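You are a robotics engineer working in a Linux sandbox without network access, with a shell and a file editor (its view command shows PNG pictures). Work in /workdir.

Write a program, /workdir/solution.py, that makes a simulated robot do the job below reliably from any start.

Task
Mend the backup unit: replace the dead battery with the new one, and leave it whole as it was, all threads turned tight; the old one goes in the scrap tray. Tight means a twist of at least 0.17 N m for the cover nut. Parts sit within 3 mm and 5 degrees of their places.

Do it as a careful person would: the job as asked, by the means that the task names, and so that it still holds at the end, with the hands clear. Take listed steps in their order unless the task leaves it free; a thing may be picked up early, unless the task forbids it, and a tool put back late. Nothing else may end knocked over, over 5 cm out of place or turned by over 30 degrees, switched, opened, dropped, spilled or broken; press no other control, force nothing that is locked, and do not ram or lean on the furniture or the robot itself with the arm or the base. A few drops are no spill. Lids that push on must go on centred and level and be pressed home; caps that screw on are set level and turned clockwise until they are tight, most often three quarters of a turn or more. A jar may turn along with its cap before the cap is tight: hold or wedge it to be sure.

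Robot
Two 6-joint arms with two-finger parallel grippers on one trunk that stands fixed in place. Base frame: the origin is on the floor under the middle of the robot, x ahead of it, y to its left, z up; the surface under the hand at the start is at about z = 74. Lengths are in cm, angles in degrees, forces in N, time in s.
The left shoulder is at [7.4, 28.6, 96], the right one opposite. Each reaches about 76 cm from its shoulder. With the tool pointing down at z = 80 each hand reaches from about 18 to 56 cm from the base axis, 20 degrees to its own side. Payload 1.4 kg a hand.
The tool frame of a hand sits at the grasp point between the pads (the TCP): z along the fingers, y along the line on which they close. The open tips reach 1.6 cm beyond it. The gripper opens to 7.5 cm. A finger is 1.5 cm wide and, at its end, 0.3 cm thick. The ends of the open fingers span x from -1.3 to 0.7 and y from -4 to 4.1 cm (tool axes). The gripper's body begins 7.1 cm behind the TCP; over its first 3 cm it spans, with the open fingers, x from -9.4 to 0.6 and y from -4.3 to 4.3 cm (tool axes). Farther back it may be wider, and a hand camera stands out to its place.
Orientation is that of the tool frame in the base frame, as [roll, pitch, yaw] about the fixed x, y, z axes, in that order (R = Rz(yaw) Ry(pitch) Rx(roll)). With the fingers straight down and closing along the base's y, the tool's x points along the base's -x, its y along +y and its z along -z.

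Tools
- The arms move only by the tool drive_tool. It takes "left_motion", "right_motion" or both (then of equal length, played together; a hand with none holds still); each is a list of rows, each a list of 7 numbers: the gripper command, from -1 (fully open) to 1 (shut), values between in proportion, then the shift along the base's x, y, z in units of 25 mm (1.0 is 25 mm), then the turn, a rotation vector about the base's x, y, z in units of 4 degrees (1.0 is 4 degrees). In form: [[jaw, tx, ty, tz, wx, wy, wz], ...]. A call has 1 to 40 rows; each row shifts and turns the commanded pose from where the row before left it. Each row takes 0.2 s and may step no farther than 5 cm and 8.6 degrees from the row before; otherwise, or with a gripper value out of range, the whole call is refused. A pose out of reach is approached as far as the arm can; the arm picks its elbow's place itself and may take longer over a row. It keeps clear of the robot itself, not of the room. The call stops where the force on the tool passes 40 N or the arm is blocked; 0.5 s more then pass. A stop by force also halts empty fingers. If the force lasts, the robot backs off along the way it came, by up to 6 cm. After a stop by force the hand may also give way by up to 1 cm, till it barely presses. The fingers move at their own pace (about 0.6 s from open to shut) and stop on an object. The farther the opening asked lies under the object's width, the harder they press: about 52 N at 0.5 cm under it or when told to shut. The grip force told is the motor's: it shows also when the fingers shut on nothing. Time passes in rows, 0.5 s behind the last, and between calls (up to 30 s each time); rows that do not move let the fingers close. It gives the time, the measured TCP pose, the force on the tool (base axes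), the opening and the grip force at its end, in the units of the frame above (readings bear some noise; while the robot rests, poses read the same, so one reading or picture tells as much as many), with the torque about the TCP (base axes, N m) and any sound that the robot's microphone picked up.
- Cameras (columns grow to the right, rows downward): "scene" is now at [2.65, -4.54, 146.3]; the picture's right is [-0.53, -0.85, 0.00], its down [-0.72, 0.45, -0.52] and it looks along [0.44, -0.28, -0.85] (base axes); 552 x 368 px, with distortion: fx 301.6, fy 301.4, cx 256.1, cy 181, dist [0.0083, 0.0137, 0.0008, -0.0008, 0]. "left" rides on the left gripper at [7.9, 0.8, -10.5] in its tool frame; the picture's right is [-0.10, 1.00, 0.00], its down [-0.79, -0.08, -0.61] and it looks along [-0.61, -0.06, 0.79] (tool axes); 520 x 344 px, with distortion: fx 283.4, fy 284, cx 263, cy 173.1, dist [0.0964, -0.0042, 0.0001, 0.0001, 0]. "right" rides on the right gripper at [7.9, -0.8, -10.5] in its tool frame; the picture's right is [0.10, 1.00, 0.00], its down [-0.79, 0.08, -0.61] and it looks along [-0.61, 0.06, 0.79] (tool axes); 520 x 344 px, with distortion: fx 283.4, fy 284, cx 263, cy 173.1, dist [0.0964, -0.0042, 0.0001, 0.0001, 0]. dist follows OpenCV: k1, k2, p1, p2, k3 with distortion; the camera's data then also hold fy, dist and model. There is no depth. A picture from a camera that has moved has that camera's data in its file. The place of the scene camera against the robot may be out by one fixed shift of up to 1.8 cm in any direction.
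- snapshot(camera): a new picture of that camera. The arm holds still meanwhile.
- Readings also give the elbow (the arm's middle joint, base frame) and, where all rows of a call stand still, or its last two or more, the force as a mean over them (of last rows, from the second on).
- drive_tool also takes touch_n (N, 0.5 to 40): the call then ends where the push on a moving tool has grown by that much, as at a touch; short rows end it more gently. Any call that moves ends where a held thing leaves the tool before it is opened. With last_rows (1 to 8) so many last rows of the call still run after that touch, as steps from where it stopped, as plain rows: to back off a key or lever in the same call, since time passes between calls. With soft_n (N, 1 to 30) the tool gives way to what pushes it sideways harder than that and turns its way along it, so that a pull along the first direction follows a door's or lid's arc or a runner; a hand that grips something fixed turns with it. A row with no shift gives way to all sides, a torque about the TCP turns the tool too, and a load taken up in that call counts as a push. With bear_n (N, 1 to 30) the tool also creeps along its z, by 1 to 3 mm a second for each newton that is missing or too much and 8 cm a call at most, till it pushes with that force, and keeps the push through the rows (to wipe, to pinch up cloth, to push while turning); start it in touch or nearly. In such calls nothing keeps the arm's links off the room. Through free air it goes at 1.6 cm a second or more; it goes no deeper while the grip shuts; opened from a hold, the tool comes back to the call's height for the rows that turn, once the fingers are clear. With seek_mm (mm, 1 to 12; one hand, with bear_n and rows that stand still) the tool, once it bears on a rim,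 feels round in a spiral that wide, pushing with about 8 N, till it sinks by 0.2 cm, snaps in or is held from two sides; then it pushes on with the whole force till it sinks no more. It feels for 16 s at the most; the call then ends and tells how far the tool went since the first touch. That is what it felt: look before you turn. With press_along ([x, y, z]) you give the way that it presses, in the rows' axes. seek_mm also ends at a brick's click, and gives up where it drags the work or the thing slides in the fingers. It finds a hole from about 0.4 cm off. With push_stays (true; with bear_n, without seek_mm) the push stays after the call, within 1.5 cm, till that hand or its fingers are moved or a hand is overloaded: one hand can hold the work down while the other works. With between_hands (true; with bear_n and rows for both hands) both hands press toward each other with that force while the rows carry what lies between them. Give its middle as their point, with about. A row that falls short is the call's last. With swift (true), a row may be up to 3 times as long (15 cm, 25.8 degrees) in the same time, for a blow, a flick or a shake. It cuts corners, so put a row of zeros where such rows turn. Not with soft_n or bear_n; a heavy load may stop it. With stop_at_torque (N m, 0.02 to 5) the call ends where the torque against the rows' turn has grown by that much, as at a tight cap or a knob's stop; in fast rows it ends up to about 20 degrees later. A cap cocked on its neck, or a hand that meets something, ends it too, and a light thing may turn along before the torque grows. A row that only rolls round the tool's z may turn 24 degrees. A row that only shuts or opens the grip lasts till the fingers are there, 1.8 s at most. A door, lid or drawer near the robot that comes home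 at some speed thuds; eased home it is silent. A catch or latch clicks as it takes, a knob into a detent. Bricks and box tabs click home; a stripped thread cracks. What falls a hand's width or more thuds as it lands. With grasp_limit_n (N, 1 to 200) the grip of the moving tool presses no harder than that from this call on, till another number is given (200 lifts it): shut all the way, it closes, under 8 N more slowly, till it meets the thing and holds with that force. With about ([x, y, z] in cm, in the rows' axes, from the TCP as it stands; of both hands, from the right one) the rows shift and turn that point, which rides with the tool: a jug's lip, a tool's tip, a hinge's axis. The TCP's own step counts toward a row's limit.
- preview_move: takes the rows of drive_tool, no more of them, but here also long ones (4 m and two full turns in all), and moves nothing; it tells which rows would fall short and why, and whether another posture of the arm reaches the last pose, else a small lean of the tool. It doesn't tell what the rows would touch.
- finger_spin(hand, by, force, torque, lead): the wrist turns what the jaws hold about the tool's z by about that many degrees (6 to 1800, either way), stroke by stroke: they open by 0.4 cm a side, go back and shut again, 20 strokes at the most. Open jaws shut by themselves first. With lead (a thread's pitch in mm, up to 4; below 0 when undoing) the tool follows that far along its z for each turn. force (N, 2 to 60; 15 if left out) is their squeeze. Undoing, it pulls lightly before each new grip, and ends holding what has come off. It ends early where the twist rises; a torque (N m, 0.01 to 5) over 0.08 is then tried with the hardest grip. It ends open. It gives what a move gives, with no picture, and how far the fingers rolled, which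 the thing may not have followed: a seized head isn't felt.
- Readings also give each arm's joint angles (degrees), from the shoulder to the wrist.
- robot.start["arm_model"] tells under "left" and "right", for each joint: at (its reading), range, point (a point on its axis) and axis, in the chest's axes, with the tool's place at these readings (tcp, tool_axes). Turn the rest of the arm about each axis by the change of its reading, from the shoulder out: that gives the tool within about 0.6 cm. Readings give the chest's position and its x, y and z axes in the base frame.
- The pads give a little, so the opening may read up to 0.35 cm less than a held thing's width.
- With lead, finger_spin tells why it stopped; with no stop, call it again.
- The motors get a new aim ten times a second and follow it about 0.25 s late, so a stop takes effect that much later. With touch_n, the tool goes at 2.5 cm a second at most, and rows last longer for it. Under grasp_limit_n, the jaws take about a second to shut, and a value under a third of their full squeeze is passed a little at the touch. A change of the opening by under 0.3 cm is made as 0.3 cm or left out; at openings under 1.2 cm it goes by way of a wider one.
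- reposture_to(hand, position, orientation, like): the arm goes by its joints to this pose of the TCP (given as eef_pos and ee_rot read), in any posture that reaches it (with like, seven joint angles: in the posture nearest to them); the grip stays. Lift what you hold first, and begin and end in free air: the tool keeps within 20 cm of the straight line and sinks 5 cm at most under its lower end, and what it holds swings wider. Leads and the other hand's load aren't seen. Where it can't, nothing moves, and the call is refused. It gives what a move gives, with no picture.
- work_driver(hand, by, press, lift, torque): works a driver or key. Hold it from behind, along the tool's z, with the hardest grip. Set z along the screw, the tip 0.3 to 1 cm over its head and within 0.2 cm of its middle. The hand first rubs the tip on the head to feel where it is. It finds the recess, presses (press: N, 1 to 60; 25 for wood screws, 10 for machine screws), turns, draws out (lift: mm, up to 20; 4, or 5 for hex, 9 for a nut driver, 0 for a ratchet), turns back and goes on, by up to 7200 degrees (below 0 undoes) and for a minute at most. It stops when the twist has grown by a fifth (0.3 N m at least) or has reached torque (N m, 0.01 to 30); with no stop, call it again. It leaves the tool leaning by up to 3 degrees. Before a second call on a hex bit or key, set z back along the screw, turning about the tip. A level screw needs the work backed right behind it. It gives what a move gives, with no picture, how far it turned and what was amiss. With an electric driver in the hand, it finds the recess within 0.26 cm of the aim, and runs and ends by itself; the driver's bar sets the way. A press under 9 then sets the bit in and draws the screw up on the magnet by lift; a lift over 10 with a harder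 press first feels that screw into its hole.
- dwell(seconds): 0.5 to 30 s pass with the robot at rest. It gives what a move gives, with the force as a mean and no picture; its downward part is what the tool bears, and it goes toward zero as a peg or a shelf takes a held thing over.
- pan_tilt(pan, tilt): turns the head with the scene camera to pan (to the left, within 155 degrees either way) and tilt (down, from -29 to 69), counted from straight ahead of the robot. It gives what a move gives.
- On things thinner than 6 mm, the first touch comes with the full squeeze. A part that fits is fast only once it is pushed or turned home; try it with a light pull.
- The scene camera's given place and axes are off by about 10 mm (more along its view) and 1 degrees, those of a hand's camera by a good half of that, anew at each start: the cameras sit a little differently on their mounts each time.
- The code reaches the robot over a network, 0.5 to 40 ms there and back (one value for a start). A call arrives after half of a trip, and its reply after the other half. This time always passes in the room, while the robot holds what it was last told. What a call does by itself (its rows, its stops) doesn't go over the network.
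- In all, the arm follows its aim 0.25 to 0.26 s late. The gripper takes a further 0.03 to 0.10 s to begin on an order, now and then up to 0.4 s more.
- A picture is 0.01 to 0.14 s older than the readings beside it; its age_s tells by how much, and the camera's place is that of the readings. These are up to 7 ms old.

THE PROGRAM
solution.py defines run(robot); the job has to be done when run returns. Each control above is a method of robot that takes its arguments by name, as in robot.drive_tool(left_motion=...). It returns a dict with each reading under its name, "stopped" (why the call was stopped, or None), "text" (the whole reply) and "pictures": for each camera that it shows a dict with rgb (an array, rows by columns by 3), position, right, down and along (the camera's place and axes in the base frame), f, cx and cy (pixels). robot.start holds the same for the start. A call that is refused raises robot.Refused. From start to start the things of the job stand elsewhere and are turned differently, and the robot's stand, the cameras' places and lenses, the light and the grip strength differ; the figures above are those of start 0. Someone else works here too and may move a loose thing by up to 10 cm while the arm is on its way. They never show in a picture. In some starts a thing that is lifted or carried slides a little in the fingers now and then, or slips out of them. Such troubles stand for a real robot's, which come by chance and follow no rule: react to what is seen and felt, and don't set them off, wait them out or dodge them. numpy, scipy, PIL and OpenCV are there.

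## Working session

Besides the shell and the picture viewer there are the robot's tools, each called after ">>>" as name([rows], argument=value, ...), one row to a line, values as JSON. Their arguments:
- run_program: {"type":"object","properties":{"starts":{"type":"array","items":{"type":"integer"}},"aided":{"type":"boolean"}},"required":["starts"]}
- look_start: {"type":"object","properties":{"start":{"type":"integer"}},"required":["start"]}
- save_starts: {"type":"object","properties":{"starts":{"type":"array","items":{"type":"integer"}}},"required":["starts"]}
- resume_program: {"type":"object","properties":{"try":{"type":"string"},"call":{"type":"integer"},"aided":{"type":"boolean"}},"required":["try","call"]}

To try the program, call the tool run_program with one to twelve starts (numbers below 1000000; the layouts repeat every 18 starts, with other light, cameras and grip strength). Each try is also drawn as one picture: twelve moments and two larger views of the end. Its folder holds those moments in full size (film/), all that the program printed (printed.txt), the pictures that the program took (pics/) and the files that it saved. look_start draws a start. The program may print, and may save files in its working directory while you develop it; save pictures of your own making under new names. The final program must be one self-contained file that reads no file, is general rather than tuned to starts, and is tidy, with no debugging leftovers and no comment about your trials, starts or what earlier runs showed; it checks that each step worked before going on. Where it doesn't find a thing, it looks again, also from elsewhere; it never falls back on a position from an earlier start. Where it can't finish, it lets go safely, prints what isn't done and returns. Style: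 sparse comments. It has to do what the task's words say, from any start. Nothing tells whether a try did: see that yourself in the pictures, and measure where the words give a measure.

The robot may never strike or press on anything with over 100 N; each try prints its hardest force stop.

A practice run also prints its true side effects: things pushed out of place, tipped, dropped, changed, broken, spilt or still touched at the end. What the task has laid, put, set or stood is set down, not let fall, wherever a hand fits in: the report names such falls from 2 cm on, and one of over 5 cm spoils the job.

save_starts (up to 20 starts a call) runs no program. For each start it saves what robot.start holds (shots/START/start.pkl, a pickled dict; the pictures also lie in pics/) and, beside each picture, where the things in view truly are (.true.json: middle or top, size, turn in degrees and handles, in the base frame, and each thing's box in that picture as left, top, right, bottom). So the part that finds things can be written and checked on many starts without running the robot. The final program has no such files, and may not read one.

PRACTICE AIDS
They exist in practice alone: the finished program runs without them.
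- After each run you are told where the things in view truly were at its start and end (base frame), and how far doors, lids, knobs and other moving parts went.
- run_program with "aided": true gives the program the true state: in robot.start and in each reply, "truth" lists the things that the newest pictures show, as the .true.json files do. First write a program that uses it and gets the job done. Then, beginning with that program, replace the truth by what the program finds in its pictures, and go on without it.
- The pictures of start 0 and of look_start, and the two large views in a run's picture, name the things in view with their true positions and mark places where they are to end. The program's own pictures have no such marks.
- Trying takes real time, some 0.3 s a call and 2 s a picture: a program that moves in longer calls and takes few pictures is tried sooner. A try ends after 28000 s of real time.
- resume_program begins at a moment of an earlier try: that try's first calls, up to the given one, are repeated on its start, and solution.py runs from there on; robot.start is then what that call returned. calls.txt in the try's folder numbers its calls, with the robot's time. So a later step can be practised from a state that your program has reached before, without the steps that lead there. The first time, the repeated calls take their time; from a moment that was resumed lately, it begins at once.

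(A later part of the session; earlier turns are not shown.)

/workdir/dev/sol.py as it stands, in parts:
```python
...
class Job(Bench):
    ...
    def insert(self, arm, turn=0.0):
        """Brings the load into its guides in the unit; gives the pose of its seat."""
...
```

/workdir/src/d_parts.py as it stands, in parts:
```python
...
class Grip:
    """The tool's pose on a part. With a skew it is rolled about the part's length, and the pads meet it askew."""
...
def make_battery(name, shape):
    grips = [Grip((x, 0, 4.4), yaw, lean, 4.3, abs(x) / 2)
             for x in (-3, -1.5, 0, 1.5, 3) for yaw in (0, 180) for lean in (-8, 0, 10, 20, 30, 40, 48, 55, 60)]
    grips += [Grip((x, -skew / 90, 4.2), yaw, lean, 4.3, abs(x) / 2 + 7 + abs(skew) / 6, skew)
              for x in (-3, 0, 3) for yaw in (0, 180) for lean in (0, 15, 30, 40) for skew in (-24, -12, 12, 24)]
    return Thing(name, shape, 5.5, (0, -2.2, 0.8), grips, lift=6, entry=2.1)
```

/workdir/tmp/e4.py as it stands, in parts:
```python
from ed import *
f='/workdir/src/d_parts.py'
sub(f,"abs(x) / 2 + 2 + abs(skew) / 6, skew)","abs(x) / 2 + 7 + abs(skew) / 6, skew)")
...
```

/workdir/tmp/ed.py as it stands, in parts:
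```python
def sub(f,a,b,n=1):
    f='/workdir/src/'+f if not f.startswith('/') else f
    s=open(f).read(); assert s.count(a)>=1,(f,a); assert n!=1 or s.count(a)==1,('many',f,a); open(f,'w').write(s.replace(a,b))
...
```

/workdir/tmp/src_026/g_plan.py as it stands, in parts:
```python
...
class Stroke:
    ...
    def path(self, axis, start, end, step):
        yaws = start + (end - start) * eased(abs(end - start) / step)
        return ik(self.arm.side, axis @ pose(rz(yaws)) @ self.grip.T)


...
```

>>> resume_program(try="057_start124", call=44, aided=true)

```text
start 124: the program ran to its end; ended at 110 s after 19 calls; force stops 0; side effects: none; picture: runs/059_start124/film.png
truly, at the start (base frame, cm): backup unit case middle [48.7, 30.8, 78.9], turned -122.0 degrees; new battery middle [63.7, -7.1, 76.8], turned -77.0 degrees; backup unit cover middle [48.7, 30.8, 81.5], turned -122.0 degrees; cover nut middle [49.9, 38.5, 83.6], turned -122.0 degrees; cover nut middle [42.2, 26.4, 83.6], turned -122.0 degrees; scrap tray top [47.1, -17.4, 74.4], turned -99.0 degrees; scrap tray middle [47.1, -17.4, 75.7], turned -99.0 degrees
truly, at the end (base frame, cm): backup unit case middle [48.7, 30.8, 78.9], turned -122.0 degrees; new battery middle [45.9, 0.3, 76.8], turned -165.0 degrees; backup unit cover middle [48.7, 30.8, 81.5], turned -122.0 degrees; cover nut middle [49.9, 38.5, 83.6], turned -122.0 degrees; cover nut middle [42.2, 26.4, 83.6], turned -122.0 degrees; scrap tray top [47.1, -17.4, 74.4], turned -99.0 degrees; scrap tray middle [47.1, -17.4, 75.7], turned -99.0 degrees; backup unit leaflet middle [84.4, -4.0, 87.3], turned -97.0 degrees
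The battery is replaced and the unit is closed.
```

>>> resume_program(try="057_start125", call=46, aided=true)

```text
start 125: the program ran to its end; ended at 141 s after 34 calls; force stops 0; side effects: none; picture: runs/060_start125/film.png
truly, at the start (base frame, cm): backup unit case middle [52.5, 19.7, 78.9], turned -72.0 degrees; new battery middle [71.9, -8.2, 76.8], turned 147.0 degrees; backup unit cover middle [52.5, 19.7, 81.5], turned -72.0 degrees; cover nut middle [47.3, 25.6, 83.6], turned -72.0 degrees; cover nut middle [51.7, 11.9, 83.6], turned -72.0 degrees; scrap tray top [53.6, -26.1, 74.4], turned -88.0 degrees; scrap tray middle [53.6, -26.1, 75.7], turned -88.0 degrees
truly, at the end (base frame, cm): backup unit case middle [52.5, 19.7, 78.9], turned -72.0 degrees; new battery middle [46.4, 0.5, 76.8], turned -90.0 degrees; backup unit cover middle [52.5, 19.7, 81.5], turned -72.0 degrees; cover nut middle [47.3, 25.6, 83.6], turned -72.0 degrees; cover nut middle [51.7, 11.9, 83.6], turned -72.0 degrees; scrap tray top [53.6, -26.1, 74.4], turned -88.0 degrees; scrap tray middle [53.6, -26.1, 75.7], turned -88.0 degrees
The battery is replaced and the unit is closed.
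```

```bash
cd /workdir && for r in 059_start124 060_start125; do echo $r; grep -E "route|closed|lift|gauge|put|push|reach|TROUBLE|see" runs/$r/log.txt | cut -c1-220 | head -40; done
```

```text
059_start124
44 80 === STEP 1 bring the new battery within reach cpu 0
44 80 route new battery r x0.0 yaw180 lean15/24 ->(46,0,-150) c20.7 ; l x0.0 yaw180 lean20/0 ->(47,32,-122) c20.7
47 86 see new battery 0.40 fit 0.75 211 like 0.80 [ 0.11  0.17 -0.08 -0.21  0.08 -0.26] err [ 0.29  0.22 -0.08 -0.01]
52 92 reach new battery [-0.11 -0.06 -0.17  0.4  -0.08  0.01]
53 93 closed 4.37 [ 0.49  0.23  1.1  -0.17 -1.05  0.13]
54 95 lift new battery [ 0.05 -0.05  0.37 -0.19 -0.05 -0.06] [ 3.5  2.6 -7.8]
55 95 gauge new battery fit 0.67 185 in tool [ 0.33  0.03  0.95 -4.2  -0.44  0.48] width 4.37 [90.27]
55 95 route new battery r x-0.1 yaw179 lean15/24 ->(46,0,-165) c7.3 ; l x0.0 yaw180 lean20/0 ->(47,32,-122) c7.3
57 102 gauge new battery fit 0.84 183 in tool [ 0.   -0.01 -0.    0.02  0.26  0.12] width 4.37 [123.18]
59 105 put new battery 0.20 [-0.28 -0.18 -0.03 -0.39  0.75  0.08] [2.6 3.1 3.9]
63 110 see new battery 0.40 fit 0.92 196 like 0.80 [ 0.02 -0.03 -0.15 -0.18  0.47  0.1 ] err [ 0.29 -0.03 -0.15  0.18]
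63 110 route new battery l x0.0 yaw180 lean20/0 ->(47,32,-122) c2.2
63 110 route dead battery l x0.0 yaw180 lean40/0 ->(47,-17,151) c5.6
63 110 route cover l x0.0 yaw180 lean32/0 ->(60,11,135) c5.3
060_start125
46 86 === STEP 1 bring the new battery within reach cpu 0
46 86 route new battery NONE
46 86 route new battery NONE
46 86 push right [66.38 -7.55 78.27] [ 63.96 -10.21  78.27] [ 28.  68.  69. -10. 106. -77.] expect [ 70.25 -10.02] 165.13
49 92 see new battery 0.40 fit 0.85 208 like 0.81 [-0.18  0.07 -0.06  0.03 -0.14  0.01] err [ 0.35 -0.17 -0.06  0.75]
51 95 pushed 8.06 [ 0.06  0.18  0.04  0.43 -0.27  0.41] [-3.5 -2.   8.4]
52 97 pushed [3.66 0.61] 0.89 [-0.18 -0.31 -0.18] [5.6 5.6 4.9]
53 97 see new battery 0.40 fit 0.69 225 like 0.79 [-0.61 -0.19 -0.5  -0.32  0.66  1.77] err [ 0.01 -0.22 -0.5  -0.06]
54 100 pushed [3.33 0.54] 2.09 [ 0.24 -0.09  0.41] [ 1.3  0.6 -0.9]
55 100 see new battery 0.40 fit 0.74 235 like 0.80 [-0.31 -0.11 -0.36 -0.27  0.42  3.82] err [ 0.15 -0.14 -0.36 -0.39]
56 102 pushed [3.14 0.35] 3.29 [ 0.02 -0.14 -0.  ] [5.2 4.5 3. ]
57 102 see new battery 0.40 fit 0.73 238 like 0.80 [-0.09 -0.05 -0.37 -0.4   0.41  0.42] err [ 0.09 -0.23 -0.37  0.16]
62 111 see new battery 0.40 fit 0.80 287 like 0.83 [ 0.25  0.11 -0.07  0.05 -0.24 -0.24] err [ 0.41 -0.14 -0.07 -0.09]
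62 111 pushed to [70.12 -9.84] 165.91
62 111 route new battery r x1.5 yaw180 lean55/0 ->(46,0,-90) c17.0 ; l x0.0 yaw-0 lean10/0 ->(50,19,-72) c17.0
65 117 see new battery 0.40 fit 0.60 120 like 0.84 [-0.2  -0.2   0.01 -0.27 -0.34  0.22] err [ 0.2  -0.33  0.01  0.13]
65 117 see new battery 1.50 fit 0.61 121 like 0.84 [-0.21 -0.21  0.01 -0.42 -0.35  0.21] err [ 0.19 -0.33  0.01  0.11]
69 122 reach new battery [-0.01 -0.    0.08  0.03 -0.16 -0.17]
70 123 closed 4.28 [-0.    0.01 -0.03 -0.57 -0.14 -0.03]
71 126 lift new battery [ 0.14 -0.07  0.73  0.19 -0.59 -0.09] [ 2.  -0.3 -8.7]
72 126 gauge new battery fit 0.80 53 in tool [-0.11 -0.   -0.08 -0.02  0.29  0.07] width 4.28 [38.57 34.24 35.14]
74 132 gauge new battery fit 0.70 53 in tool [-0.01 -0.   -0.05 -0.05 -0.73  0.01] width 4.28 [34.95 30.65 30.66]
76 136 put new battery 0.20 [-0.06 -0.21  0.15 -0.8   0.9  -0.29] [-3.8 -4.   2.3]
80 141 see new battery 0.40 fit 0.76 167 like 0.72 [ 0.08  0.17 -0.12  0.1  -0.38  0.42] err [ 0.03 -0.1  -0.12  0.13]
80 141 route new battery l x0.0 yaw-0 lean10/0 ->(50,19,-72) c2.4
80 141 route dead battery l x0.0 yaw-0 lean40/0 ->(51,-13,-15) c12.2 ; r x0.0 yaw-0 lean20/0 ->(54,-27,2) c12.2
80 141 route cover l x0.0 yaw-0 lean40/0 ->(64,42,0) c5.0
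```

```bash
cd /workdir && python - <<'E'
import sys; sys.path.insert(0,'tmp')
from ed import sub
sub('d_parts.py' if False else 'src/d_parts.py', "Grip((x, -skew / 90, 4.2), yaw", "Grip((x, -skew / 90, 4.2 - abs(skew) / 60), yaw")
E
grep -n "skew / 90" src/d_parts.py; cat tmp/ed.py; python build.py
```

```text
140:    grips += [Grip((x, -skew / 90, 4.2), yaw, lean, 4.3, abs(x) / 2 + 7 + abs(skew) / 6, skew)
def sub(f,a,b,n=1):
    f='/workdir/src/'+f if not f.startswith('/') else f
    s=open(f).read(); assert s.count(a)>=1,(f,a); assert n!=1 or s.count(a)==1,('many',f,a); open(f,'w').write(s.replace(a,b))
def cut(f,a,b,new):
    """replace from the start of a up to (not including) b"""
    f='/workdir/src/'+f
    s=open(f).read(); assert s.count(a)==1,(f,a,s.count(a)); i=s.index(a); j=s.index(b,i+len(a)) if b else len(s); open(f,'w').write(s[:i]+new+s[j:])
2082 lines
Traceback (most recent call last):
  File "<stdin>", line 3, in <module>
  File "/workdir/tmp/ed.py", line 3, in sub
    s=open(f).read(); assert s.count(a)>=1,(f,a); assert n!=1 or s.count(a)==1,('many',f,a); open(f,'w').write(s.replace(a,b))
      ~~~~^^^
FileNotFoundError: [Errno 2] No such file or directory: '/workdir/src/src/d_parts.py'
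```

```bash
cd /workdir && python - <<'E'
import sys; sys.path.insert(0,'tmp')
from ed import sub
sub('d_parts.py', "Grip((x, -skew / 90, 4.2), yaw", "Grip((x, -skew / 90, 4.2 - abs(skew) / 60), yaw")
E
grep -n "skew / 90" src/d_parts.py; python build.py
```

```text
140:    grips += [Grip((x, -skew / 90, 4.2 - abs(skew) / 60), yaw, lean, 4.3, abs(x) / 2 + 7 + abs(skew) / 6, skew)
2082 lines
```

>>> run_program(starts=[130,131,132,133,134,135,136,137,138,139,140,141], aided=true)

```text
start 130: the program ran to its end; ended at 963 s after 533 calls; force stops 0; side effects: none; picture: runs/061_start130/film.png
truly, at the start (base frame, cm): backup unit case middle [41.5, 34.4, 78.9], turned -62.0 degrees; new battery middle [56.4, 0.7, 76.8], turned -168.0 degrees; backup unit cover middle [41.5, 34.4, 81.5], turned -62.0 degrees; cover nut middle [35.4, 39.4, 83.6], turned -62.0 degrees; cover nut middle [42.0, 26.6, 83.6], turned -62.0 degrees; scrap tray top [40.5, -16.5, 74.4], turned -88.0 degrees; scrap tray middle [40.5, -16.5, 75.7], turned -88.0 degrees; folded orange t-shirt middle [50.7, -47.7, 76.9], turned -89.0 degrees; folded orange t-shirt middle [52.5, -48.4, 74.9], turned -91.0 degrees
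truly, at the end (base frame, cm): backup unit case middle [41.5, 34.4, 78.9], turned -62.0 degrees; backup unit cover middle [41.5, 34.5, 81.5], turned -62.0 degrees; cover nut middle [35.4, 39.4, 83.6], turned -41.0 degrees; cover nut middle [42.1, 26.6, 83.6], turned -24.0 degrees; dead battery middle [40.5, -16.9, 77.2], turned -18.0 degrees; folded orange t-shirt middle [50.7, -47.7, 76.9], turned -89.0 degrees; folded orange t-shirt middle [52.5, -48.4, 74.9], turned -91.0 degrees
The battery is replaced and the unit is closed.

start 131: the program ran to its end; ended at 1070 s after 590 calls; force stops 0; side effects: none; picture: runs/061_start131/film.png
truly, at the start (base frame, cm): backup unit case middle [49.9, 29.5, 78.9], turned -61.0 degrees; new battery middle [70.7, -4.6, 76.8], turned -3.0 degrees; backup unit cover middle [49.9, 29.6, 81.5], turned -61.0 degrees; cover nut middle [43.7, 34.3, 83.6], turned -61.0 degrees; cover nut middle [50.7, 21.8, 83.6], turned -61.0 degrees; scrap tray top [53.2, -22.2, 74.4], turned -122.0 degrees; scrap tray middle [53.2, -22.2, 75.7], turned -122.0 degrees
truly, at the end (base frame, cm): backup unit case middle [49.9, 29.5, 78.9], turned -61.0 degrees; backup unit cover middle [49.9, 29.6, 81.5], turned -61.0 degrees; cover nut middle [43.7, 34.3, 83.6], turned -8.0 degrees; cover nut middle [50.7, 21.7, 83.6], turned -56.0 degrees; dead battery middle [52.5, -22.3, 77.2], turned -32.0 degrees
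The battery is replaced and the unit is closed.

start 132: the program ran to its end; ended at 1116 s after 624 calls; force stops 0; side effects: none; picture: runs/061_start132/film.png
truly, at the start (base frame, cm): backup unit case middle [55.4, 23.2, 78.9], turned -117.0 degrees; new battery middle [71.9, -11.1, 76.8], turned -25.0 degrees; backup unit cover middle [55.4, 23.2, 81.5], turned -117.0 degrees; cover nut middle [55.9, 31.0, 83.6], turned -117.0 degrees; cover nut middle [49.4, 18.2, 83.6], turned -117.0 degrees; scrap tray top [52.9, -24.1, 74.4], turned -107.0 degrees; scrap tray middle [52.9, -24.1, 75.7], turned -107.0 degrees
truly, at the end (base frame, cm): backup unit case middle [55.3, 23.2, 78.9], turned -116.0 degrees; backup unit cover middle [55.2, 23.1, 81.5], turned -116.0 degrees; cover nut middle [55.8, 31.0, 83.6], turned -134.0 degrees; cover nut middle [49.4, 18.1, 83.6], turned -124.0 degrees; dead battery middle [52.6, -24.1, 77.2], turned 164.0 degrees
The battery is replaced and the unit is closed.

start 133: the program ran to its end; ended at 1312 s after 763 calls; force stops 0; side effects: none; picture: runs/061_start133/film.png
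truly, at the start (base frame, cm): backup unit case middle [49.1, 10.2, 78.9], turned -73.0 degrees; new battery middle [73.8, 11.2, 76.8], turned -47.0 degrees; backup unit cover middle [49.1, 10.2, 81.5], turned -73.0 degrees; cover nut middle [44.0, 16.1, 83.6], turned -73.0 degrees; cover nut middle [48.3, 2.4, 83.6], turned -73.0 degrees; scrap tray top [70.2, -7.0, 74.4], turned -34.0 degrees
truly, at the end (base frame, cm): backup unit case middle [49.1, 10.2, 78.9], turned -73.0 degrees; backup unit cover middle [49.2, 10.3, 81.5], turned -72.0 degrees; cover nut middle [44.0, 16.2, 83.6], turned 158.0 degrees; cover nut middle [48.3, 2.4, 83.6], turned -84.0 degrees; dead battery middle [68.8, -8.3, 77.2], turned -153.0 degrees; scrap tray top [70.2, -7.0, 74.4], turned -34.0 degrees; screen cloth middle [16.2, 59.0, 74.3], its own corners [[17.2, 44.7, 74.3], [30.3, 59.4, 74.3], [15.5, 72.7, 74.3], [2.4, 57.9, 74.3]], 100% lying open; screwdriver middle [36.4, 74.2, 75.1], turned -135.0 degrees; charger box middle [3.5, -79.2, 75.8], turned -131.0 degrees
The battery is replaced and the unit is closed.

start 134: the program ran to its end; ended at 1113 s after 660 calls; force stops 0; side effects: none; picture: runs/061_start134/film.png
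truly, at the start (base frame, cm): backup unit case middle [53.0, 13.8, 78.9], turned -66.0 degrees; new battery middle [59.2, -5.5, 76.8], turned -91.0 degrees; backup unit cover middle [53.0, 13.8, 81.5], turned -66.0 degrees; cover nut middle [47.3, 19.1, 83.6], turned -66.0 degrees; cover nut middle [53.1, 5.9, 83.6], turned -66.0 degrees; scrap tray top [44.8, -17.2, 74.4], turned -86.0 degrees; scrap tray middle [44.8, -17.2, 75.7], turned -86.0 degrees
truly, at the end (base frame, cm): backup unit case middle [52.9, 13.7, 78.9], turned -67.0 degrees; backup unit cover middle [52.8, 13.8, 81.5], turned -67.0 degrees; cover nut middle [47.2, 19.1, 83.6], turned -20.0 degrees; cover nut middle [53.0, 5.9, 83.6], turned -170.0 degrees; dead battery middle [45.9, -17.2, 77.2], turned -26.0 degrees; scrap tray top [44.8, -17.3, 74.4], turned -86.0 degrees; folded orange t-shirt middle [50.7, -47.7, 76.9], turned -89.0 degrees; folded orange t-shirt middle [52.5, -48.4, 74.9], turned -91.0 degrees
The battery is replaced and the unit is closed.

start 135: the program ran to its end; ended at 1011 s after 559 calls; force stops 0; side effects: none; picture: runs/061_start135/film.png
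truly, at the start (base frame, cm): backup unit case middle [47.5, 28.3, 78.9], turned -134.0 degrees; new battery middle [66.1, -9.1, 76.8], turned -129.0 degrees; backup unit cover middle [47.5, 28.3, 81.5], turned -134.0 degrees; cover nut middle [50.4, 35.6, 83.6], turned -134.0 degrees; cover nut middle [40.3, 25.3, 83.6], turned -134.0 degrees; scrap tray top [60.4, -26.3, 74.4], turned -84.0 degrees
truly, at the end (base frame, cm): backup unit case middle [47.5, 28.3, 78.9], turned -135.0 degrees; backup unit cover middle [47.5, 28.2, 81.5], turned -135.0 degrees; cover nut middle [50.3, 35.6, 83.6], turned -123.0 degrees; cover nut middle [40.2, 25.3, 83.6], turned -81.0 degrees; dead battery middle [59.7, -26.5, 77.2], turned -175.0 degrees; folded orange t-shirt middle [55.7, -52.7, 76.9], turned -89.0 degrees
The battery is replaced and the unit is closed.

start 136: the program ran to its end; ended at 1161 s after 650 calls; force stops 0; side effects: none; picture: runs/061_start136/film.png
truly, at the start (base frame, cm): backup unit case middle [53.8, 20.4, 78.9], turned -148.0 degrees; new battery middle [59.6, 0.3, 76.8], turned -72.0 degrees; backup unit cover middle [53.8, 20.4, 81.5], turned -148.0 degrees; cover nut middle [58.3, 26.8, 83.6], turned -148.0 degrees; cover nut middle [46.1, 19.2, 83.6], turned -148.0 degrees; scrap tray middle [42.3, -15.9, 75.7], turned -84.0 degrees
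truly, at the end (base frame, cm): backup unit case middle [53.5, 20.5, 78.9], turned -146.0 degrees; backup unit cover middle [53.5, 20.5, 81.5], turned -146.0 degrees; cover nut middle [57.8, 27.1, 83.6], turned 165.0 degrees; cover nut middle [45.8, 19.1, 83.6], turned 59.0 degrees; dead battery middle [41.7, -15.6, 77.2], turned 166.0 degrees; folded orange t-shirt middle [50.7, -42.7, 76.9], turned -89.0 degrees; folded orange t-shirt middle [52.5, -43.4, 74.9], turned -91.0 degrees
The battery is replaced and the unit is closed.

start 137: the program ran to its end; ended at 1141 s after 653 calls; force stops 0; side effects: none; picture: runs/061_start137/film.png
truly, at the start (base frame, cm): backup unit case middle [42.2, 29.3, 78.9], turned -112.0 degrees; new battery middle [54.7, -5.0, 76.8], turned 151.0 degrees; backup unit cover middle [42.2, 29.3, 81.5], turned -112.0 degrees; cover nut middle [42.0, 37.1, 83.6], turned -112.0 degrees; cover nut middle [36.6, 23.8, 83.6], turned -112.0 degrees; scrap tray top [47.3, -23.1, 74.4], turned -67.0 degrees; scrap tray middle [47.3, -23.1, 75.7], turned -67.0 degrees; folded orange t-shirt middle [45.7, -52.7, 76.9], turned -89.0 degrees; folded orange t-shirt middle [47.5, -53.4, 74.9], turned -91.0 degrees; orange t-shirt middle [77.7, -48.4, 78.8], its own corners (two of the hem, then the upper outer ends) [[68.3, -49.2, 74.8], [78.7, -46.4, 74.6], [69.7, -61.3, 75.6], [70.8, -42.4, 74.5]], the middle of its top edge [88.8, -51.6, 74.8], 12% lying open; screen cloth middle [48.2, 65.2, 74.3], its own corners [[38.7, 54.5, 74.3], [58.4, 55.6, 74.3], [57.3, 75.4, 74.3], [37.6, 74.3, 74.3]], 100% lying open
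truly, at the end (base frame, cm): backup unit case middle [42.1, 29.3, 78.9], turned -112.0 degrees; backup unit cover middle [42.2, 29.4, 81.5], turned -112.0 degrees; cover nut middle [42.0, 37.1, 83.6], turned -68.0 degrees; cover nut middle [36.5, 23.8, 83.6], turned -71.0 degrees; dead battery middle [46.2, -23.4, 77.2], turned -157.0 degrees; folded orange t-shirt middle [45.7, -52.7, 76.9], turned -89.0 degrees; folded orange t-shirt middle [47.5, -53.4, 74.9], turned -91.0 degrees; screen cloth middle [48.2, 65.2, 74.3], its own corners [[38.7, 54.5, 74.3], [58.4, 55.6, 74.3], [57.3, 75.4, 74.3], [37.6, 74.3, 74.3]], 100% lying open
The battery is replaced and the unit is closed.

start 138: the program ran to its end; ended at 1114 s after 643 calls; force stops 0; side effects: none; picture: runs/061_start138/film.png
truly, at the start (base frame, cm): backup unit case middle [48.0, 23.2, 78.9], turned -36.0 degrees; new battery middle [59.6, -4.9, 76.8], turned -94.0 degrees; backup unit cover middle [48.0, 23.2, 81.5], turned -36.0 degrees; cover nut middle [40.3, 25.0, 83.6], turned -36.0 degrees; cover nut middle [52.0, 16.5, 83.6], turned -36.0 degrees; scrap tray top [50.7, -20.4, 74.4], turned -96.0 degrees; scrap tray middle [50.7, -20.4, 75.7], turned -96.0 degrees
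truly, at the end (base frame, cm): backup unit case middle [47.8, 23.2, 78.9], turned -37.0 degrees; backup unit cover middle [47.8, 23.2, 81.5], turned -37.0 degrees; cover nut middle [40.2, 25.0, 83.6], turned 48.0 degrees; cover nut middle [51.6, 16.3, 83.6], turned -74.0 degrees; dead battery middle [50.2, -20.5, 77.2], turned 174.0 degrees; folded orange t-shirt middle [50.7, -47.7, 76.9], turned -89.0 degrees; folded orange t-shirt middle [52.5, -48.4, 74.9], turned -91.0 degrees
The battery is replaced and the unit is closed.

start 139: the program ran to its end; ended at 1070 s after 591 calls; force stops 0; side effects: none; picture: runs/061_start139/film.png
truly, at the start (base frame, cm): backup unit case middle [50.9, 18.8, 78.9], turned -74.0 degrees; new battery middle [68.5, 0.2, 76.8], turned -119.0 degrees; backup unit cover middle [50.9, 18.8, 81.5], turned -74.0 degrees; cover nut middle [45.9, 24.8, 83.6], turned -74.0 degrees; cover nut middle [49.9, 11.0, 83.6], turned -74.0 degrees; scrap tray top [60.0, -21.7, 74.4], turned -92.0 degrees; scrap tray middle [60.0, -21.7, 75.7], turned -92.0 degrees
truly, at the end (base frame, cm): backup unit case middle [50.8, 18.7, 78.9], turned -74.0 degrees; backup unit cover middle [50.7, 18.8, 81.5], turned -74.0 degrees; cover nut middle [45.9, 24.8, 83.6], turned -110.0 degrees; cover nut middle [49.8, 11.0, 83.6], turned -126.0 degrees; dead battery middle [59.9, -21.7, 77.2], turned 178.0 degrees; scrap tray top [60.0, -21.7, 74.4], turned -92.0 degrees
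The battery is replaced and the unit is closed.

start 140: the program ran to its end; ended at 1326 s after 839 calls; force stops 0; side effects: none; picture: runs/061_start140/film.png
truly, at the start (base frame, cm): backup unit case middle [55.3, 17.8, 78.9], turned -112.0 degrees; new battery middle [73.0, -1.5, 76.8], turned -92.0 degrees; backup unit cover middle [55.3, 17.8, 81.5], turned -112.0 degrees; cover nut middle [55.1, 25.6, 83.6], turned -112.0 degrees; cover nut middle [49.7, 12.3, 83.6], turned -112.0 degrees
truly, at the end (base frame, cm): backup unit case middle [55.2, 17.8, 78.9], turned -111.0 degrees; backup unit cover middle [55.1, 17.8, 81.5], turned -111.0 degrees; cover nut middle [54.9, 25.6, 83.6], turned 165.0 degrees; cover nut middle [49.7, 12.2, 83.6], turned -157.0 degrees; dead battery middle [60.9, -16.7, 77.2], turned 151.0 degrees; scrap tray top [63.1, -17.1, 74.4], turned -88.0 degrees
The battery is replaced and the unit is closed.

start 141: the program ran to its end; ended at 1079 s after 601 calls; force stops 0; side effects: none; picture: runs/061_start141/film.png
truly, at the start (base frame, cm): backup unit case middle [46.5, 18.6, 78.9], turned -97.0 degrees; new battery middle [69.4, 9.7, 76.8], turned -44.0 degrees; backup unit cover middle [46.5, 18.6, 81.5], turned -97.0 degrees; cover nut middle [44.3, 26.1, 83.6], turned -97.0 degrees; cover nut middle [42.5, 11.8, 83.6], turned -97.0 degrees; scrap tray top [66.8, -13.0, 74.4], turned -50.0 degrees
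truly, at the end (base frame, cm): backup unit case middle [46.6, 18.5, 78.9], turned -97.0 degrees; backup unit cover middle [46.4, 18.5, 81.5], turned -97.0 degrees; cover nut middle [44.4, 26.1, 83.6], turned -69.0 degrees; cover nut middle [42.6, 11.8, 83.6], turned -140.0 degrees; dead battery middle [66.1, -12.4, 77.2], turned -140.0 degrees; screen cloth middle [9.2, 59.0, 74.3], its own corners [[10.1, 44.7, 74.3], [23.2, 59.4, 74.3], [8.4, 72.7, 74.3], [-4.7, 57.9, 74.3]], 100% lying open; screwdriver middle [29.3, 74.2, 75.1], turned -135.0 degrees
The battery is replaced and the unit is closed.
```

```bash
cd /workdir && mkdir -p tmp/src_061 && cp src/* tmp/src_061/ && python tmp/sm.py 061_ | grep -vE " (do|wrench|pushed) " | cut -c1-190 | head -90
```

```text
## 061_start130
 s13 466 819 rubbed [-0. -0.02 0.57 0.07 0.21 0.03] [ 7.3 -1.9 -0.7]
## 061_start131
 s0 44 80 see scrap tray 0.40 fit 0.64 221 like 0.72 [-1.3 -0.09 -0.22 -0.48 0.32 -0.53] err [-0.15 -0.36 -0.17 -0.06]
 s12 411 706 rubbed [ 0.12 -0.04 1.08 0.17 -0.66 0.02] [ 4.1 -0.6 1.8]
 s12 416 710 above left nut 1 (0, 0) [ 0.09 -0.01 1.76 -0.13 0.23 -0.1 ]
 s12 418 715 rubbed [ 0.13 0.07 1.08 -0.06 -0.63 0.15] [8.4 0.8 2. ]
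 s12 422 719 above left nut 2 (0, 0) [-0.01 0. 1.59 0.13 0.46 0.03]
## 061_start132
 s1 65 113 route cover NONE
 s4 243 463 route cover NONE
 s8 332 603 gauge new battery fit 0.53 158 in tool [-0.1 -0.01 -0.03 0.32 -0.99 -0.04] width 4.28 [68.19 57.98 60.22]
 s8 335 612 gauge new battery fit 0.52 156 in tool [-0.03 -0. 0.07 -0.57 0.41 -0.39] width 4.28 [60.17 52.04 52.18]
 s8 337 615 gauge new battery fit 0.51 156 in tool [ 0. 0.02 0.02 -0.3 -0.17 0.67] width 4.28 [53.24 45.23 45.95]
 s10 395 688 seat clamp bar 0.81 [ 0.03 0.01 -0.04 2.65 -0.36 0.2 ]
## 061_start133
 s0 44 79 see scrap tray 0.40 fit 0.48 332 like 0.67 [ 0.13 0.3 0.03 -0.45 -0.6 0.6 ] err [ 0.43 -0. 0.03 -179.19]
 s1 47 88 route new battery NONE
 s1 47 88 route new battery NONE
 s1 47 88 push left [70.71 16.57 78.27] [70.51 20.16 78.27] [ 7. 67. 71. -5. 58. -115.] expect [73.7 14.85] -55.04
 s1 53 102 STOPPED stopped in row 6 (left hand): the arm was blocked (hand on something outside); the commanded pose is now the measured one
 s1 58 110 SHORT [-1. -3.03 13.26 -9.15 -2.77 0.73]
 s1 61 112 route new battery NONE
 s1 61 112 route new battery NONE
 s1 61 112 push left [70.61 16.46 78.27] [69.19 19.76 78.27] [ 7. 67. 71. -5. 58. -115.] expect [72.72 14.62] -49.06
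 s1 67 124 STOPPED stopped in row 6 (left hand): the arm was blocked (hand on something outside); the commanded pose is now the measured one
 s1 72 133 SHORT [ -1.15 -3.79 15.38 -10.22 -3.27 0.87]
 s1 75 136 route new battery NONE
 s1 75 136 route new battery NONE
 s1 75 136 push left [70.44 16.51 78.05] [67.6 22.91 78.05] [ 7. 67. 76. -16. 56. -112.] expect [71.05 17.83] -49.96
 s1 81 148 STOPPED stopped in row 5 (left hand): the arm was blocked (hand on something outside); the commanded pose is now the measured one
 s1 98 175 gauge new battery fit 0.92 45 in tool [-0.49 -0. 0.12 -0.1 -0.05 0.39] width 4.30 [39.7 33.74 36.16]
 s2 164 312 gauge left nut fit 0.86 39 in tool [-0.46 -0.01 -0.42 -0.06 -0.1 0.03] width 2.25 [34.15 30.78 30.82]
 s5 301 550 gauge clamp bar fit 0.61 233 in tool [-0.15 0. 0.05 -0.15 3.67 -0.16] width 5.54 [111.07 95.93 95.71]
 s8 363 644 gauge new battery fit 0.51 183 in tool [-0. -0. 0.01 0.03 -0.01 -0.09] width 4.30 [77.97 67.49 67.66]
 s8 369 654 rubbed [ 0.04 -0.21 1.5 1.2 1.47 0.87] [11.3 -3.8 -6.9]
 s10 417 717 gauge clamp bar fit 0.76 235 in tool [ 0.16 0.01 -0.03 0.04 -3.62 0.14] width 5.52 [152.54 132.73 132.7 ]
 s10 425 728 rubbed [ 0.23 -0.23 3.82 -0.47 -0.65 -0.1 ] [ 4.8 -1.9 0.5]
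 s10 428 731 above clamp bar 1 (0, 0) [ 0.04 -0.02 4.63 -0.11 0.06 0.1 ]
 s10 430 736 rubbed [ 0.01 -0.02 3.45 -0.02 0.23 -0.07] [ 6.4 -1.7 0.6]
 s10 437 745 seat clamp bar 0.82 [ 0.03 0.08 -0.06 2.87 -0.23 -0.26]
 s11 459 783 rubbed [-0.03 -0.34 1.54 0.45 3.54 -0.2 ] [ 9.8 -2.6 0.3]
 s11 464 787 above cover 1 (0, 0) [-0.21 0.01 2.28 1.29 3.51 -0.17]
 s11 466 794 rubbed [ 0.15 -0.17 1.56 0.74 2.85 -0.07] [ 8.1 -2.8 0.9]
 s11 471 799 above cover 2 (0, 0) [-0.21 0.19 2.22 1.46 3.29 0.14]
 s11 473 805 rubbed [ 0. -0.24 1.52 0.41 2.81 -0.06] [ 6.8 -3.7 -1.1]
 s11 479 810 above cover 3 [0.1 0. ] [-0.04 0.03 2.25 0.81 2.77 0.14]
 s11 481 816 rubbed [ 0.04 -0.2 1.58 0.19 2.04 0.2 ] [ 9.9 -3.4 0.4]
 s11 486 821 above cover 4 [-0.1 0.1] [-0.29 0.08 2.14 0.64 1.79 -0. ]
 s11 488 826 rubbed [-0.19 0.07 1.07 0.45 1.84 0.23] [-0.6 0.9 -4.1]
 s11 492 830 above cover 5 [ 0.02 -0.17] [ 0.01 -0.13 2.18 0.7 1.02 -0.06]
 s11 494 836 rubbed [ 0.18 -0.3 1.49 0.07 0.65 0.43] [ 1.5 -1.4 -1.3]
 s11 498 839 above cover 6 [0.12 0.16] [ 0.08 0.16 1.95 -0.24 0.52 -0.17]
 s11 500 844 rubbed [-0.01 0.24 1.01 0.28 0.3 0.29] [ 8.2 -2. -1.8]
 s12 518 868 gauge left nut fit 0.85 38 in tool [-0.45 0. -0.14 -0. 1.81 0. ] width 2.14 [30.59 27.11 27.55]
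 s12 528 882 rubbed [-0.07 -0.08 0.54 -0.47 0.06 0.23] [ 6. -1.2 0.1]
 s12 623 1068 STOPPED stopped in row 6 (left hand): the held thing left the tool; the commanded pose is now the measured one
## 061_start134
 s0 44 77 see scrap tray 0.40 fit 0.71 208 like 0.64 [-1.29 0.09 -0.07 -0. 0.33 -0.61] err [ 0.23 0.28 -0.02 -179.41]
 s12 443 704 rubbed [ 0.02 -0.07 0.86 -0.07 -0.52 -0.08] [ 4.9 -0.9 0.8]
 s12 449 709 above left nut 1 (0, 0) [ 0.11 -0.03 1.57 0.23 0.78 -0.22]
## 061_start135
 s0 46 80 see new battery 0.40 fit 0.03 422 like -0.07 [-0.02 -0.04 -0.03 0.02 0.02 -0.01] err [ 0.07 -6.9 -0.03 -0.71]
 s0 46 80 see new battery 1.50 fit 0.87 388 like 0.80 [-0.08 6.8 -0.37 -0.58 0.35 1.32] err [ 0.02 -0.02 -0.37 0.62]
 s9 322 582 gauge contact bridge fit 0.80 162 in tool [0.43 0. 0.02 0.03 1.07 0.01] width 3.50 [104.08 90.83 90.86]
 s12 410 692 rubbed [ 0.04 -0.02 0.49 0.11 -0.22 -0.02] [ 5. -0.2 -0.8]
## 061_start136
 s0 44 79 see scrap tray 0.40 fit 0.78 195 like 0.70 [-1.09 -0.02 -0.03 -0.18 0.55 0.41] err [ -0.38 -0.24 0.02 -179.54]
 s1 58 114 gauge new battery fit 0.75 199 in tool [ 0.28 0.04 0.95 -4.86 0.08 0.37] width 4.38 [98.95]
 s2 167 312 bad width 0.00
 s2 170 315 seat left nut 0.85 [-0.01 -0.06 0.5 0.01 -0.14 0.03]
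 s2 172 318 seat left nut 0.94 [-0.11 0.04 0.33 0.15 -0.09 0. ]
 s2 174 323 seat left nut 0.87 [-0.1 0.05 0.44 -0.04 0.03 0.01]
 s2 174 323 TROUBLE the left nut is not where it was
 s2 190 359 gauge left nut fit 0.86 36 in tool [-0.52 -0.02 -0.42 0. -0.25 -0. ] width 2.14 [27.91 22.73 24.29]
## 061_start137
 s0 44 80 see scrap tray 0.40 fit 0.70 172 like 0.64 [ 0.4 -1.18 -0.37 -0.47 0.18 -0.68] err [ -0.24 -0.47 -0.32 179.98]
 s8 281 518 gauge new battery fit 0.50 103 in tool [ 0.01 0.03 -0.01 0.08 -0.19 -0.3 ] width 4.28 [41.9 36.72 36.68]
 s8 283 520 gauge new battery fit 0.42 98 in tool [ 0.31 -0.03 -0.34 -0.5 0.1 -1.44] width 4.28 [30.3 24.75 17.55]
 s8 288 528 rubbed [ 0.44 0.1 2.28 0.38 -1.18 -0.02] [ 3.5 -3.4 -3. ]
 s8 293 532 above new battery 1 (0, 0) [ 0.08 -0.06 2.57 0.13 -0. 0.04]
 s8 295 537 rubbed [ 0.36 0.11 2.27 0.95 -1.09 -0.02] [ 2.2 -2.7 -3.7]
 s8 300 541 above new battery 2 (0, 0) [0.11 0.06 2.56 0.02 0.45 0.12]
 s8 302 546 rubbed [ 0.29 0.24 2.19 0.96 -1.07 0.19] [ 2.7 -4.1 -3.1]
 s8 304 548 gauge new battery fit 0.35 100 in tool [ 0.22 -0.04 -0.3 -0.2 0.49 -0.98] width 4.28 [28.21 20.72 17.64]
 s8 307 550 above new battery 3 [0.1 0. ] [0.09 0.03 2.61 0.09 0.34 0.4 ]
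 s8 309 556 rubbed [ 0.66 0.14 2.36 0.68 -1.37 -0. ] [ 3.7 -2.5 -2.9]
 s8 314 560 above new battery 4 [-0.1 0.1] [-0.09 0.11 2.61 -0.08 0.6 0.1 ]
 s8 316 564 rubbed [ 0.58 0.21 2.36 0.77 -1.43 0.05] [ 2.7 -2.8 -2. ]
 s8 320 568 above new battery 5 [ 0.02 -0.17] [-0.02 -0.16 2.65 0.31 0.34 0.44]
```

```bash
cd /workdir && python tmp/sm.py 061_start137 061_start138 061_start139 061_start14 | grep -vE " (do|wrench|pushed) " | cut -c1-190 | tail -n +18 | head -70
```

```text
 s8 328 578 above new battery 6 [0.12 0.16] [ 0.13 0.16 2.62 -0.07 0.6 0.1 ]
 s8 330 583 rubbed [ 0.66 0.29 2.38 0.74 -1.28 0.15] [ 5.5 -3.5 -3.2]
 s8 335 587 above new battery 7 [-0.22 -0.04] [-0.14 0.01 2.67 -0.03 -0.18 -0.25]
 s8 337 592 rubbed [ 0.24 0.14 2.21 0.79 -1.23 0.28] [-1.6 -2.1 -2.4]
 s8 341 596 above new battery 8 [ 0.21 -0.13] [ 0.21 -0.16 2.61 -0.28 0.57 0.55]
 s8 343 601 rubbed [ 0.79 0.09 2.31 0.75 -1.21 0.32] [ 1.7 -0.6 -3.2]
 s8 345 602 gauge new battery fit 0.26 104 in tool [ 0.26 -0.04 -0.32 -0.16 -0.34 -0.76] width 4.28 [21.21 16.73 18.91]
 s8 349 606 above new battery 9 [-0.07 0.26] [-0.09 0.23 2.7 -0.45 -0.44 -0.27]
 s8 351 611 rubbed [ 0.6 0.34 2.34 0.58 -1.38 0.17] [ 3.9 -2. -3.5]
 s8 356 615 above new battery 10 [-0.13 -0.25] [-0.06 -0.32 2.54 0.24 0.61 0.06]
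 s8 358 620 rubbed [ 0.32 -0.13 2.33 0.8 -1.14 -0.06] [ 1.6 -2.2 -3. ]
 s8 361 622 above new battery 11 [0.28 0.1 ] [0.29 0.05 2.56 0.01 0.36 0.36]
 s8 363 627 rubbed [ 1.03 0.2 2.38 0.33 -1.8 0.2 ] [ 7.6 -2.3 -4.4]
 s8 365 629 gauge new battery fit 0.28 103 in tool [-0.04 0.02 0.06 -0.05 -0.84 0.05] width 4.28 [20.74 20.1 19.87]
 s8 369 632 above new battery 12 [-0.29 0.12] [-0.36 0.13 2.56 -0.16 -0.96 -0.25]
 s8 371 637 rubbed [ 0.49 0.13 2.36 -0.01 -1.7 0.08] [ 4.3 -3.3 -2.8]
 s8 376 642 above new battery 13 [ 0.14 -0.3 ] [ 0.04 -0.25 2.57 0.49 0.67 0.17]
 s8 378 646 rubbed [ 0.44 -0.19 2.36 0.73 -0.91 -0.13] [ 1.1 -1.7 -3. ]
 s8 380 648 above new battery 14 [0.1 0.33] [ 0.06 0.34 2.76 -0.13 0.54 0.19]
 s8 382 654 rubbed [ 0.68 0.42 2.39 0.97 -1.23 -0.03] [ 2.6 -3.3 -2.7]
 s8 384 655 gauge new battery fit 0.24 100 in tool [ 0.2 -0.03 -0.25 -0.18 0.2 -0.71] width 4.28 [19.27 16.68 18.31]
 s8 385 656 above new battery 15 [-0.31 -0.18] [-0.35 -0.21 2.75 -0.07 0.05 -0.09]
 s8 387 662 rubbed [ 0.46 -0.18 2.41 0.76 -1.7 0.01] [ 3.8 -2.9 -3. ]
 s8 388 663 TROUBLE in fit the new battery does not go in
 s8 390 670 gauge new battery fit 0.69 98 in tool [-0.44 0.07 0.61 0.07 -0.14 2.82] width 4.28 [66.01 56.89 56.83]
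 s8 396 677 TROUBLE the new battery is not fitted
 s10 464 766 seat clamp bar 0.76 [ 0.03 0.05 -0.06 2.75 -0.22 0.03]
## 061_start138
 s0 44 77 see scrap tray 0.40 fit 0.73 232 like 0.60 [-1.07 0. -0.14 -0.19 0.4 -0.08] err [ -0.09 -0.01 -0.09 179.85]
 s8 332 593 gauge new battery fit 0.52 176 in tool [ 0.04 -0. -0.06 0.07 0.21 -0.05] width 4.28 [60.18 52.26 52.09]
 s8 341 604 TROUBLE in fit the new battery does not go home
 s8 343 608 gauge new battery fit 0.76 195 in tool [ 0.16 -0. 0.43 -0.52 -2.51 -0.37] width 4.28 [140.32 121.78 121.85]
 s8 349 615 TROUBLE the new battery is not fitted
 s8 363 632 gauge new battery fit 0.63 190 in tool [ 0. -0. 0.13 0.17 4.28 -0.17] width 4.28 [75.1 65.2 64.59]
## 061_start139
 s1 54 101 gauge new battery fit 0.75 88 in tool [ 0.77 0.03 0.55 -1.99 2.14 1.57] width 4.34 [44.74]
 s7 271 506 gauge dead battery fit 0.51 87 in tool [ 0.01 -0. 0.02 0.08 0.06 -0.36] width 4.28 [38.24 34.59 34.2 ]
 s8 314 577 gauge new battery fit 0.53 173 in tool [-0.01 -0. 0.01 -0.01 -0.06 -0.14] width 4.28 [74. 65. 64.34]
 s10 372 650 rubbed [-0.01 0.06 3.9 0.12 -0.01 -0. ] [ 4.8 -2.4 0.6]
 s10 377 654 above clamp bar 1 (0, 0) [-0.01 -0.03 4.51 -0.18 0.66 0.01]
 s11 396 681 gauge cover fit 0.97 340 in tool [ 0.38 0. 0.56 0.18 -0.99 -0. ] width 1.57 [281.24 244.11 244.63]
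 s12 427 721 rubbed [ 0.11 -0.06 0.45 -0.1 -0.19 -0.11] [ 7.2 -0.9 -0.6]
 s13 511 898 rubbed [ 0.08 -0.08 0.72 -0.19 -0.29 0.23] [ 9.6 -4.3 -0.6]
## 061_start140
 s0 44 79 see scrap tray 1.50 fit 0.62 243 like 0.57 [-1.18 -0.01 -0.07 -0.21 0.1 -0.06] err [ 0.28 0.07 -0.02 0.13]
 s0 46 81 see new battery 0.40 fit 0.85 422 like 0.81 [-1.1 0. -0.02 0.13 0.96 0.24] err [ 0.56 0.41 -0.02 1.12]
 s1 46 81 route new battery NONE
 s1 46 81 route new battery NONE
 s1 46 81 push right [70.1 -5.09 78.27] [66.54 -5.66 78.27] [ 29. 76. 52. -1. 106. -78.] expect [71.01 -2.06] -108.26
 s1 64 107 route new battery NONE
 s1 64 107 route new battery NONE
 s1 64 107 push right [67.46 -5.57 78.27] [63.87 -5.35 78.27] [ 30. 70. 64. -7. 109. -76.] expect [69. -2.35] -120.86
 s1 98 153 route cover NONE
 s4 283 479 route cover NONE
 s6 326 541 gauge contact bridge fit 0.54 158 in tool [ 0.01 -0. 0.05 0.02 1.01 0.03] width 3.51 [73.04 63.6 63.62]
 s8 394 638 gauge new battery fit 0.47 101 in tool [-0.07 -0.01 0.08 -0.17 -0.08 -0.28] width 4.29 [42.08 37.76 35.43]
 s8 396 640 gauge new battery fit 0.40 82 in tool [ 1.12 0.11 -1.45 0.82 1.72 2.23] width 4.29 [18.47 19.21 16.13]
 s8 402 649 rubbed [ 0.18 0.07 2.48 0.17 -0.22 -0.19] [ 4.2 -0.9 -2.7]
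 s8 407 653 above new battery 1 (0, 0) [-0.08 -0.01 2.69 -0.03 0.64 0.3 ]
 s8 409 658 rubbed [ 0.22 0.17 2.47 0.54 -0.54 0.06] [ 4.7 -2.1 -2.6]
 s8 412 660 above new battery 2 (0, 0) [ 0.03 -0.02 2.6 -0.12 -0.28 -0.11]
 s8 414 665 rubbed [ 0.37 0.15 2.45 0.46 -0.56 0.05] [ 3. -1.5 -3.1]
 s8 416 666 gauge new battery fit 0.32 70 in tool [ 0.33 -0.02 -0.31 -0.09 0.77 -0.8 ] width 4.29 [16.81 15.54 15.5 ]
 s8 420 670 above new battery 3 [0.1 0. ] [ 0.18 -0.09 2.8 0.26 0.05 -0.03]
 s8 422 675 rubbed [ 0.36 0.13 2.53 0.52 -0.7 -0.09] [ 6.9 -6.1 -2.6]
 s8 427 679 above new battery 4 [-0.1 0.1] [-0. 0.09 2.76 -0.6 0.05 -0.1 ]
 s8 429 684 rubbed [ 0.14 0.12 2.55 0.43 -0.64 -0.18] [ 6.2 -3.9 -2.9]
 s8 434 688 above new battery 5 [ 0.02 -0.17] [ 0.03 -0.12 2.64 0.06 0.62 0.19]
 s8 436 694 rubbed [ 0.18 -0.1 2.51 0.22 -0.48 -0.04] [ 4.4 -2.2 -2.1]
 s8 438 695 gauge new battery fit 0.38 83 in tool [-0.28 0.01 0.37 0.14 -0.49 0.21] width 4.29 [22.76 18.11 13.87]
```

```bash
cd /workdir && awk '$1>=47 && $1<=100' runs/061_start133/log.txt | cut -c1-200 | sed 's/  */ /g' | head -50; echo; awk '$1>=615 && $1<=630' runs/061_start133/log.txt | cut -c1-200 | sed 's/  */ /g'| head -20
```

```text
47 88 snap 15 left
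47 88 see new battery 0.40 fit 0.88 419 like 0.84 [-0.38 0.45 0.03 -0.18 -0.27 0.9 ] err [0.54 0.3 0.03 0.09]
47 88 === STEP 1 bring the new battery within reach cpu 14
47 88 route new battery NONE
47 88 route new battery NONE
47 88 push left [70.71 16.57 78.27] [70.51 20.16 78.27] [ 7. 67. 71. -5. 58. -115.] expect [73.7 14.85] -55.04
49 96 travel left 0 2 [ 7. 62. 71. -0. 58. -115.] miss [-0.08 -0.28 0.66 -0.32 -0.21 -0.42]
50 96 snap 16 left
50 96 see new battery 0.40 fit 0.56 279 like 0.64 [-0.36 -0.36 0.17 -0.07 -0.4 0.47] err [ 0.17 -0.07 0.17 0.55]
50 96 see new battery 1.50 fit 0.55 279 like 0.64 [-0.35 -0.37 0.16 -0.11 -0.53 0.49] err [ 0.18 -0.08 0.16 0.57]
52 99 pushed 9.17 [0.09 0.11 0.1 0.03 0.08 0.23] [-5.1 1.2 9.1]
53 102 STOPPED stopped in row 6 (left hand): the arm was blocked (hand on something outside); the commanded pose is now the measured one
53 102 pushed [-3.61 0.95] 0.90 [0.62 0.42 0.55] [-0.4 0.6 -0.4]
54 102 snap 17 left
54 102 see new battery 0.40 fit 0.53 230 like 0.69 [-0.21 -0.14 0.18 -0.11 -0.17 2.04] err [ 0. 0.41 0.18 -1.25]
54 102 see new battery 1.50 fit 0.59 231 like 0.66 [-0.17 -0.55 0.02 -0.2 -0.55 4.13] err [0.02 0. 0.02 0.84]
58 110 SHORT [-1. -3.03 13.26 -9.15 -2.77 0.73]
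59 111 travel left 0 0 [15. 60. 37. 54. 90. 0.] miss [-1.05 -3.02 13.42 -9.25 -2.85 0.72]
60 112 travel left 0 0 [15. 60. 37. 54. 90. 0.] miss [-0.06 0.34 -0.12 0.21 -0.42 0.19]
61 112 snap 18 left
61 112 see new battery 0.40 fit 0.88 425 like 0.82 [ 0.32 0.09 0.05 -0.02 -0.16 -0.64] err [0.36 0.09 0.05 0.2 ]
61 112 pushed to [74.27 11.39] -46.80
61 112 route new battery NONE
61 112 route new battery NONE
61 112 push left [70.61 16.46 78.27] [69.19 19.76 78.27] [ 7. 67. 71. -5. 58. -115.] expect [72.72 14.62] -49.06
63 119 travel left 0 2 [ 7. 61. 72. -1. 58. -115.] miss [ 0.13 -0.04 0.72 -0.59 0.4 -0.28]
64 119 snap 19 left
64 119 see new battery 0.40 fit 0.56 279 like 0.64 [-0.26 -0.18 0.15 -0.06 -0.38 0.33] err [ 0.09 -0.09 0.15 0.52]
64 119 see new battery 1.50 fit 0.56 279 like 0.64 [-0.26 -0.17 0.15 -0.08 -0.48 0.31] err [ 0.09 -0.08 0.15 0.51]
66 122 pushed 9.77 [0.11 0.05 0.13 0.27 0.03 0.31] [-4.6 1.4 8.6]
67 124 STOPPED stopped in row 6 (left hand): the arm was blocked (hand on something outside); the commanded pose is now the measured one
67 124 pushed [-3.56 0.92] 0.93 [0.63 0.6 0.67] [ 0.5 -0.2 -0.7]
68 124 snap 20 left
68 124 see new battery 0.40 fit 0.55 233 like 0.69 [-0.16 -0.39 0.13 -0.12 -0.34 2.95] err [ 0.07 0.22 0.13 -0.65]
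68 124 see new battery 1.50 fit 0.60 231 like 0.67 [-0.13 -0.63 0.03 -0.2 -0.59 4.19] err [ 0.09 -0.02 0.03 0.59]
72 133 SHORT [ -1.15 -3.79 15.38 -10.22 -3.27 0.87]
73 134 travel left 1 0 [15. 59. 38. 53. 90. 0.] miss [ -1.25 -3.76 15.37 -10.25 -3.39 0.82]
74 136 travel left 0 0 [15. 59. 38. 53. 90. 0.] miss [ 0.02 0.87 -0.95 0.54 -0.09 -0.05]
75 136 snap 21 left
75 136 see new battery 0.40 fit 0.87 422 like 0.82 [ 0.27 0.08 0.02 -0.02 -0.13 -0.73] err [ 0.38 0.04 0.02 -0.14]
75 136 pushed to [74.09 11.55] -46.14
75 136 route new battery NONE
75 136 route new battery NONE
75 136 push left [70.44 16.51 78.05] [67.6 22.91 78.05] [ 7. 67. 76. -16. 56. -112.] expect [71.05 17.83] -49.96
77 142 travel left 0 2 [ 7. 61. 77. -12. 56. -112.] miss [-0.05 -0.22 1.01 -1.13 -0.08 0.2 ]
78 142 snap 22 left
78 142 see new battery 0.40 fit 0.56 275 like 0.64 [-0.19 -0.11 0.18 -0.04 -0.43 0.29] err [ 0.17 -0.07 0.18 0.14]
78 142 see new battery 1.50 fit 0.56 275 like 0.64 [-0.19 -0.11 0.18 -0.04 -0.53 0.3 ] err [ 0.18 -0.07 0.18 0.15]
80 146 pushed 9.77 [ 0.1 0.2 0.08 0.07 -0.29 0.46] [-3.6 2. 8.5]
81 148 STOPPED stopped in row 5 (left hand): the arm was blocked (hand on something outside); the commanded pose is now the measured one

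615 1054 wrench 36 33.89 [ 0.06 -0.04 0.2 ] 2.14
616 1056 wrench 39 36.31 [-0.11 0.05 0.3 ] 2.14
617 1058 wrench 42 39.62 [-0.04 0.15 0.33] 2.14
618 1059 wrench 45 42.10 [0.06 0. 0.35] 2.14
622 1065 closed 2.16 [ -0.17 -1.6 -0.01 -1.94 2.99 155.31]
623 1068 STOPPED stopped in row 6 (left hand): the held thing left the tool; the commanded pose is now the measured one
623 1068 do 2148.81 True False [-2.12 -0.75 -0.04 -2.95 3.13 0.04] [0.7 0.7 0.1] [-0.03 0.04 -0.01] 0.00
627 1072 closed 2.16 [-0.22 -0.31 -0.01 -0.3 -0.28 69.96]
628 1074 wrench 3 0.56 [0.06 0.01 0.43] 2.16
```

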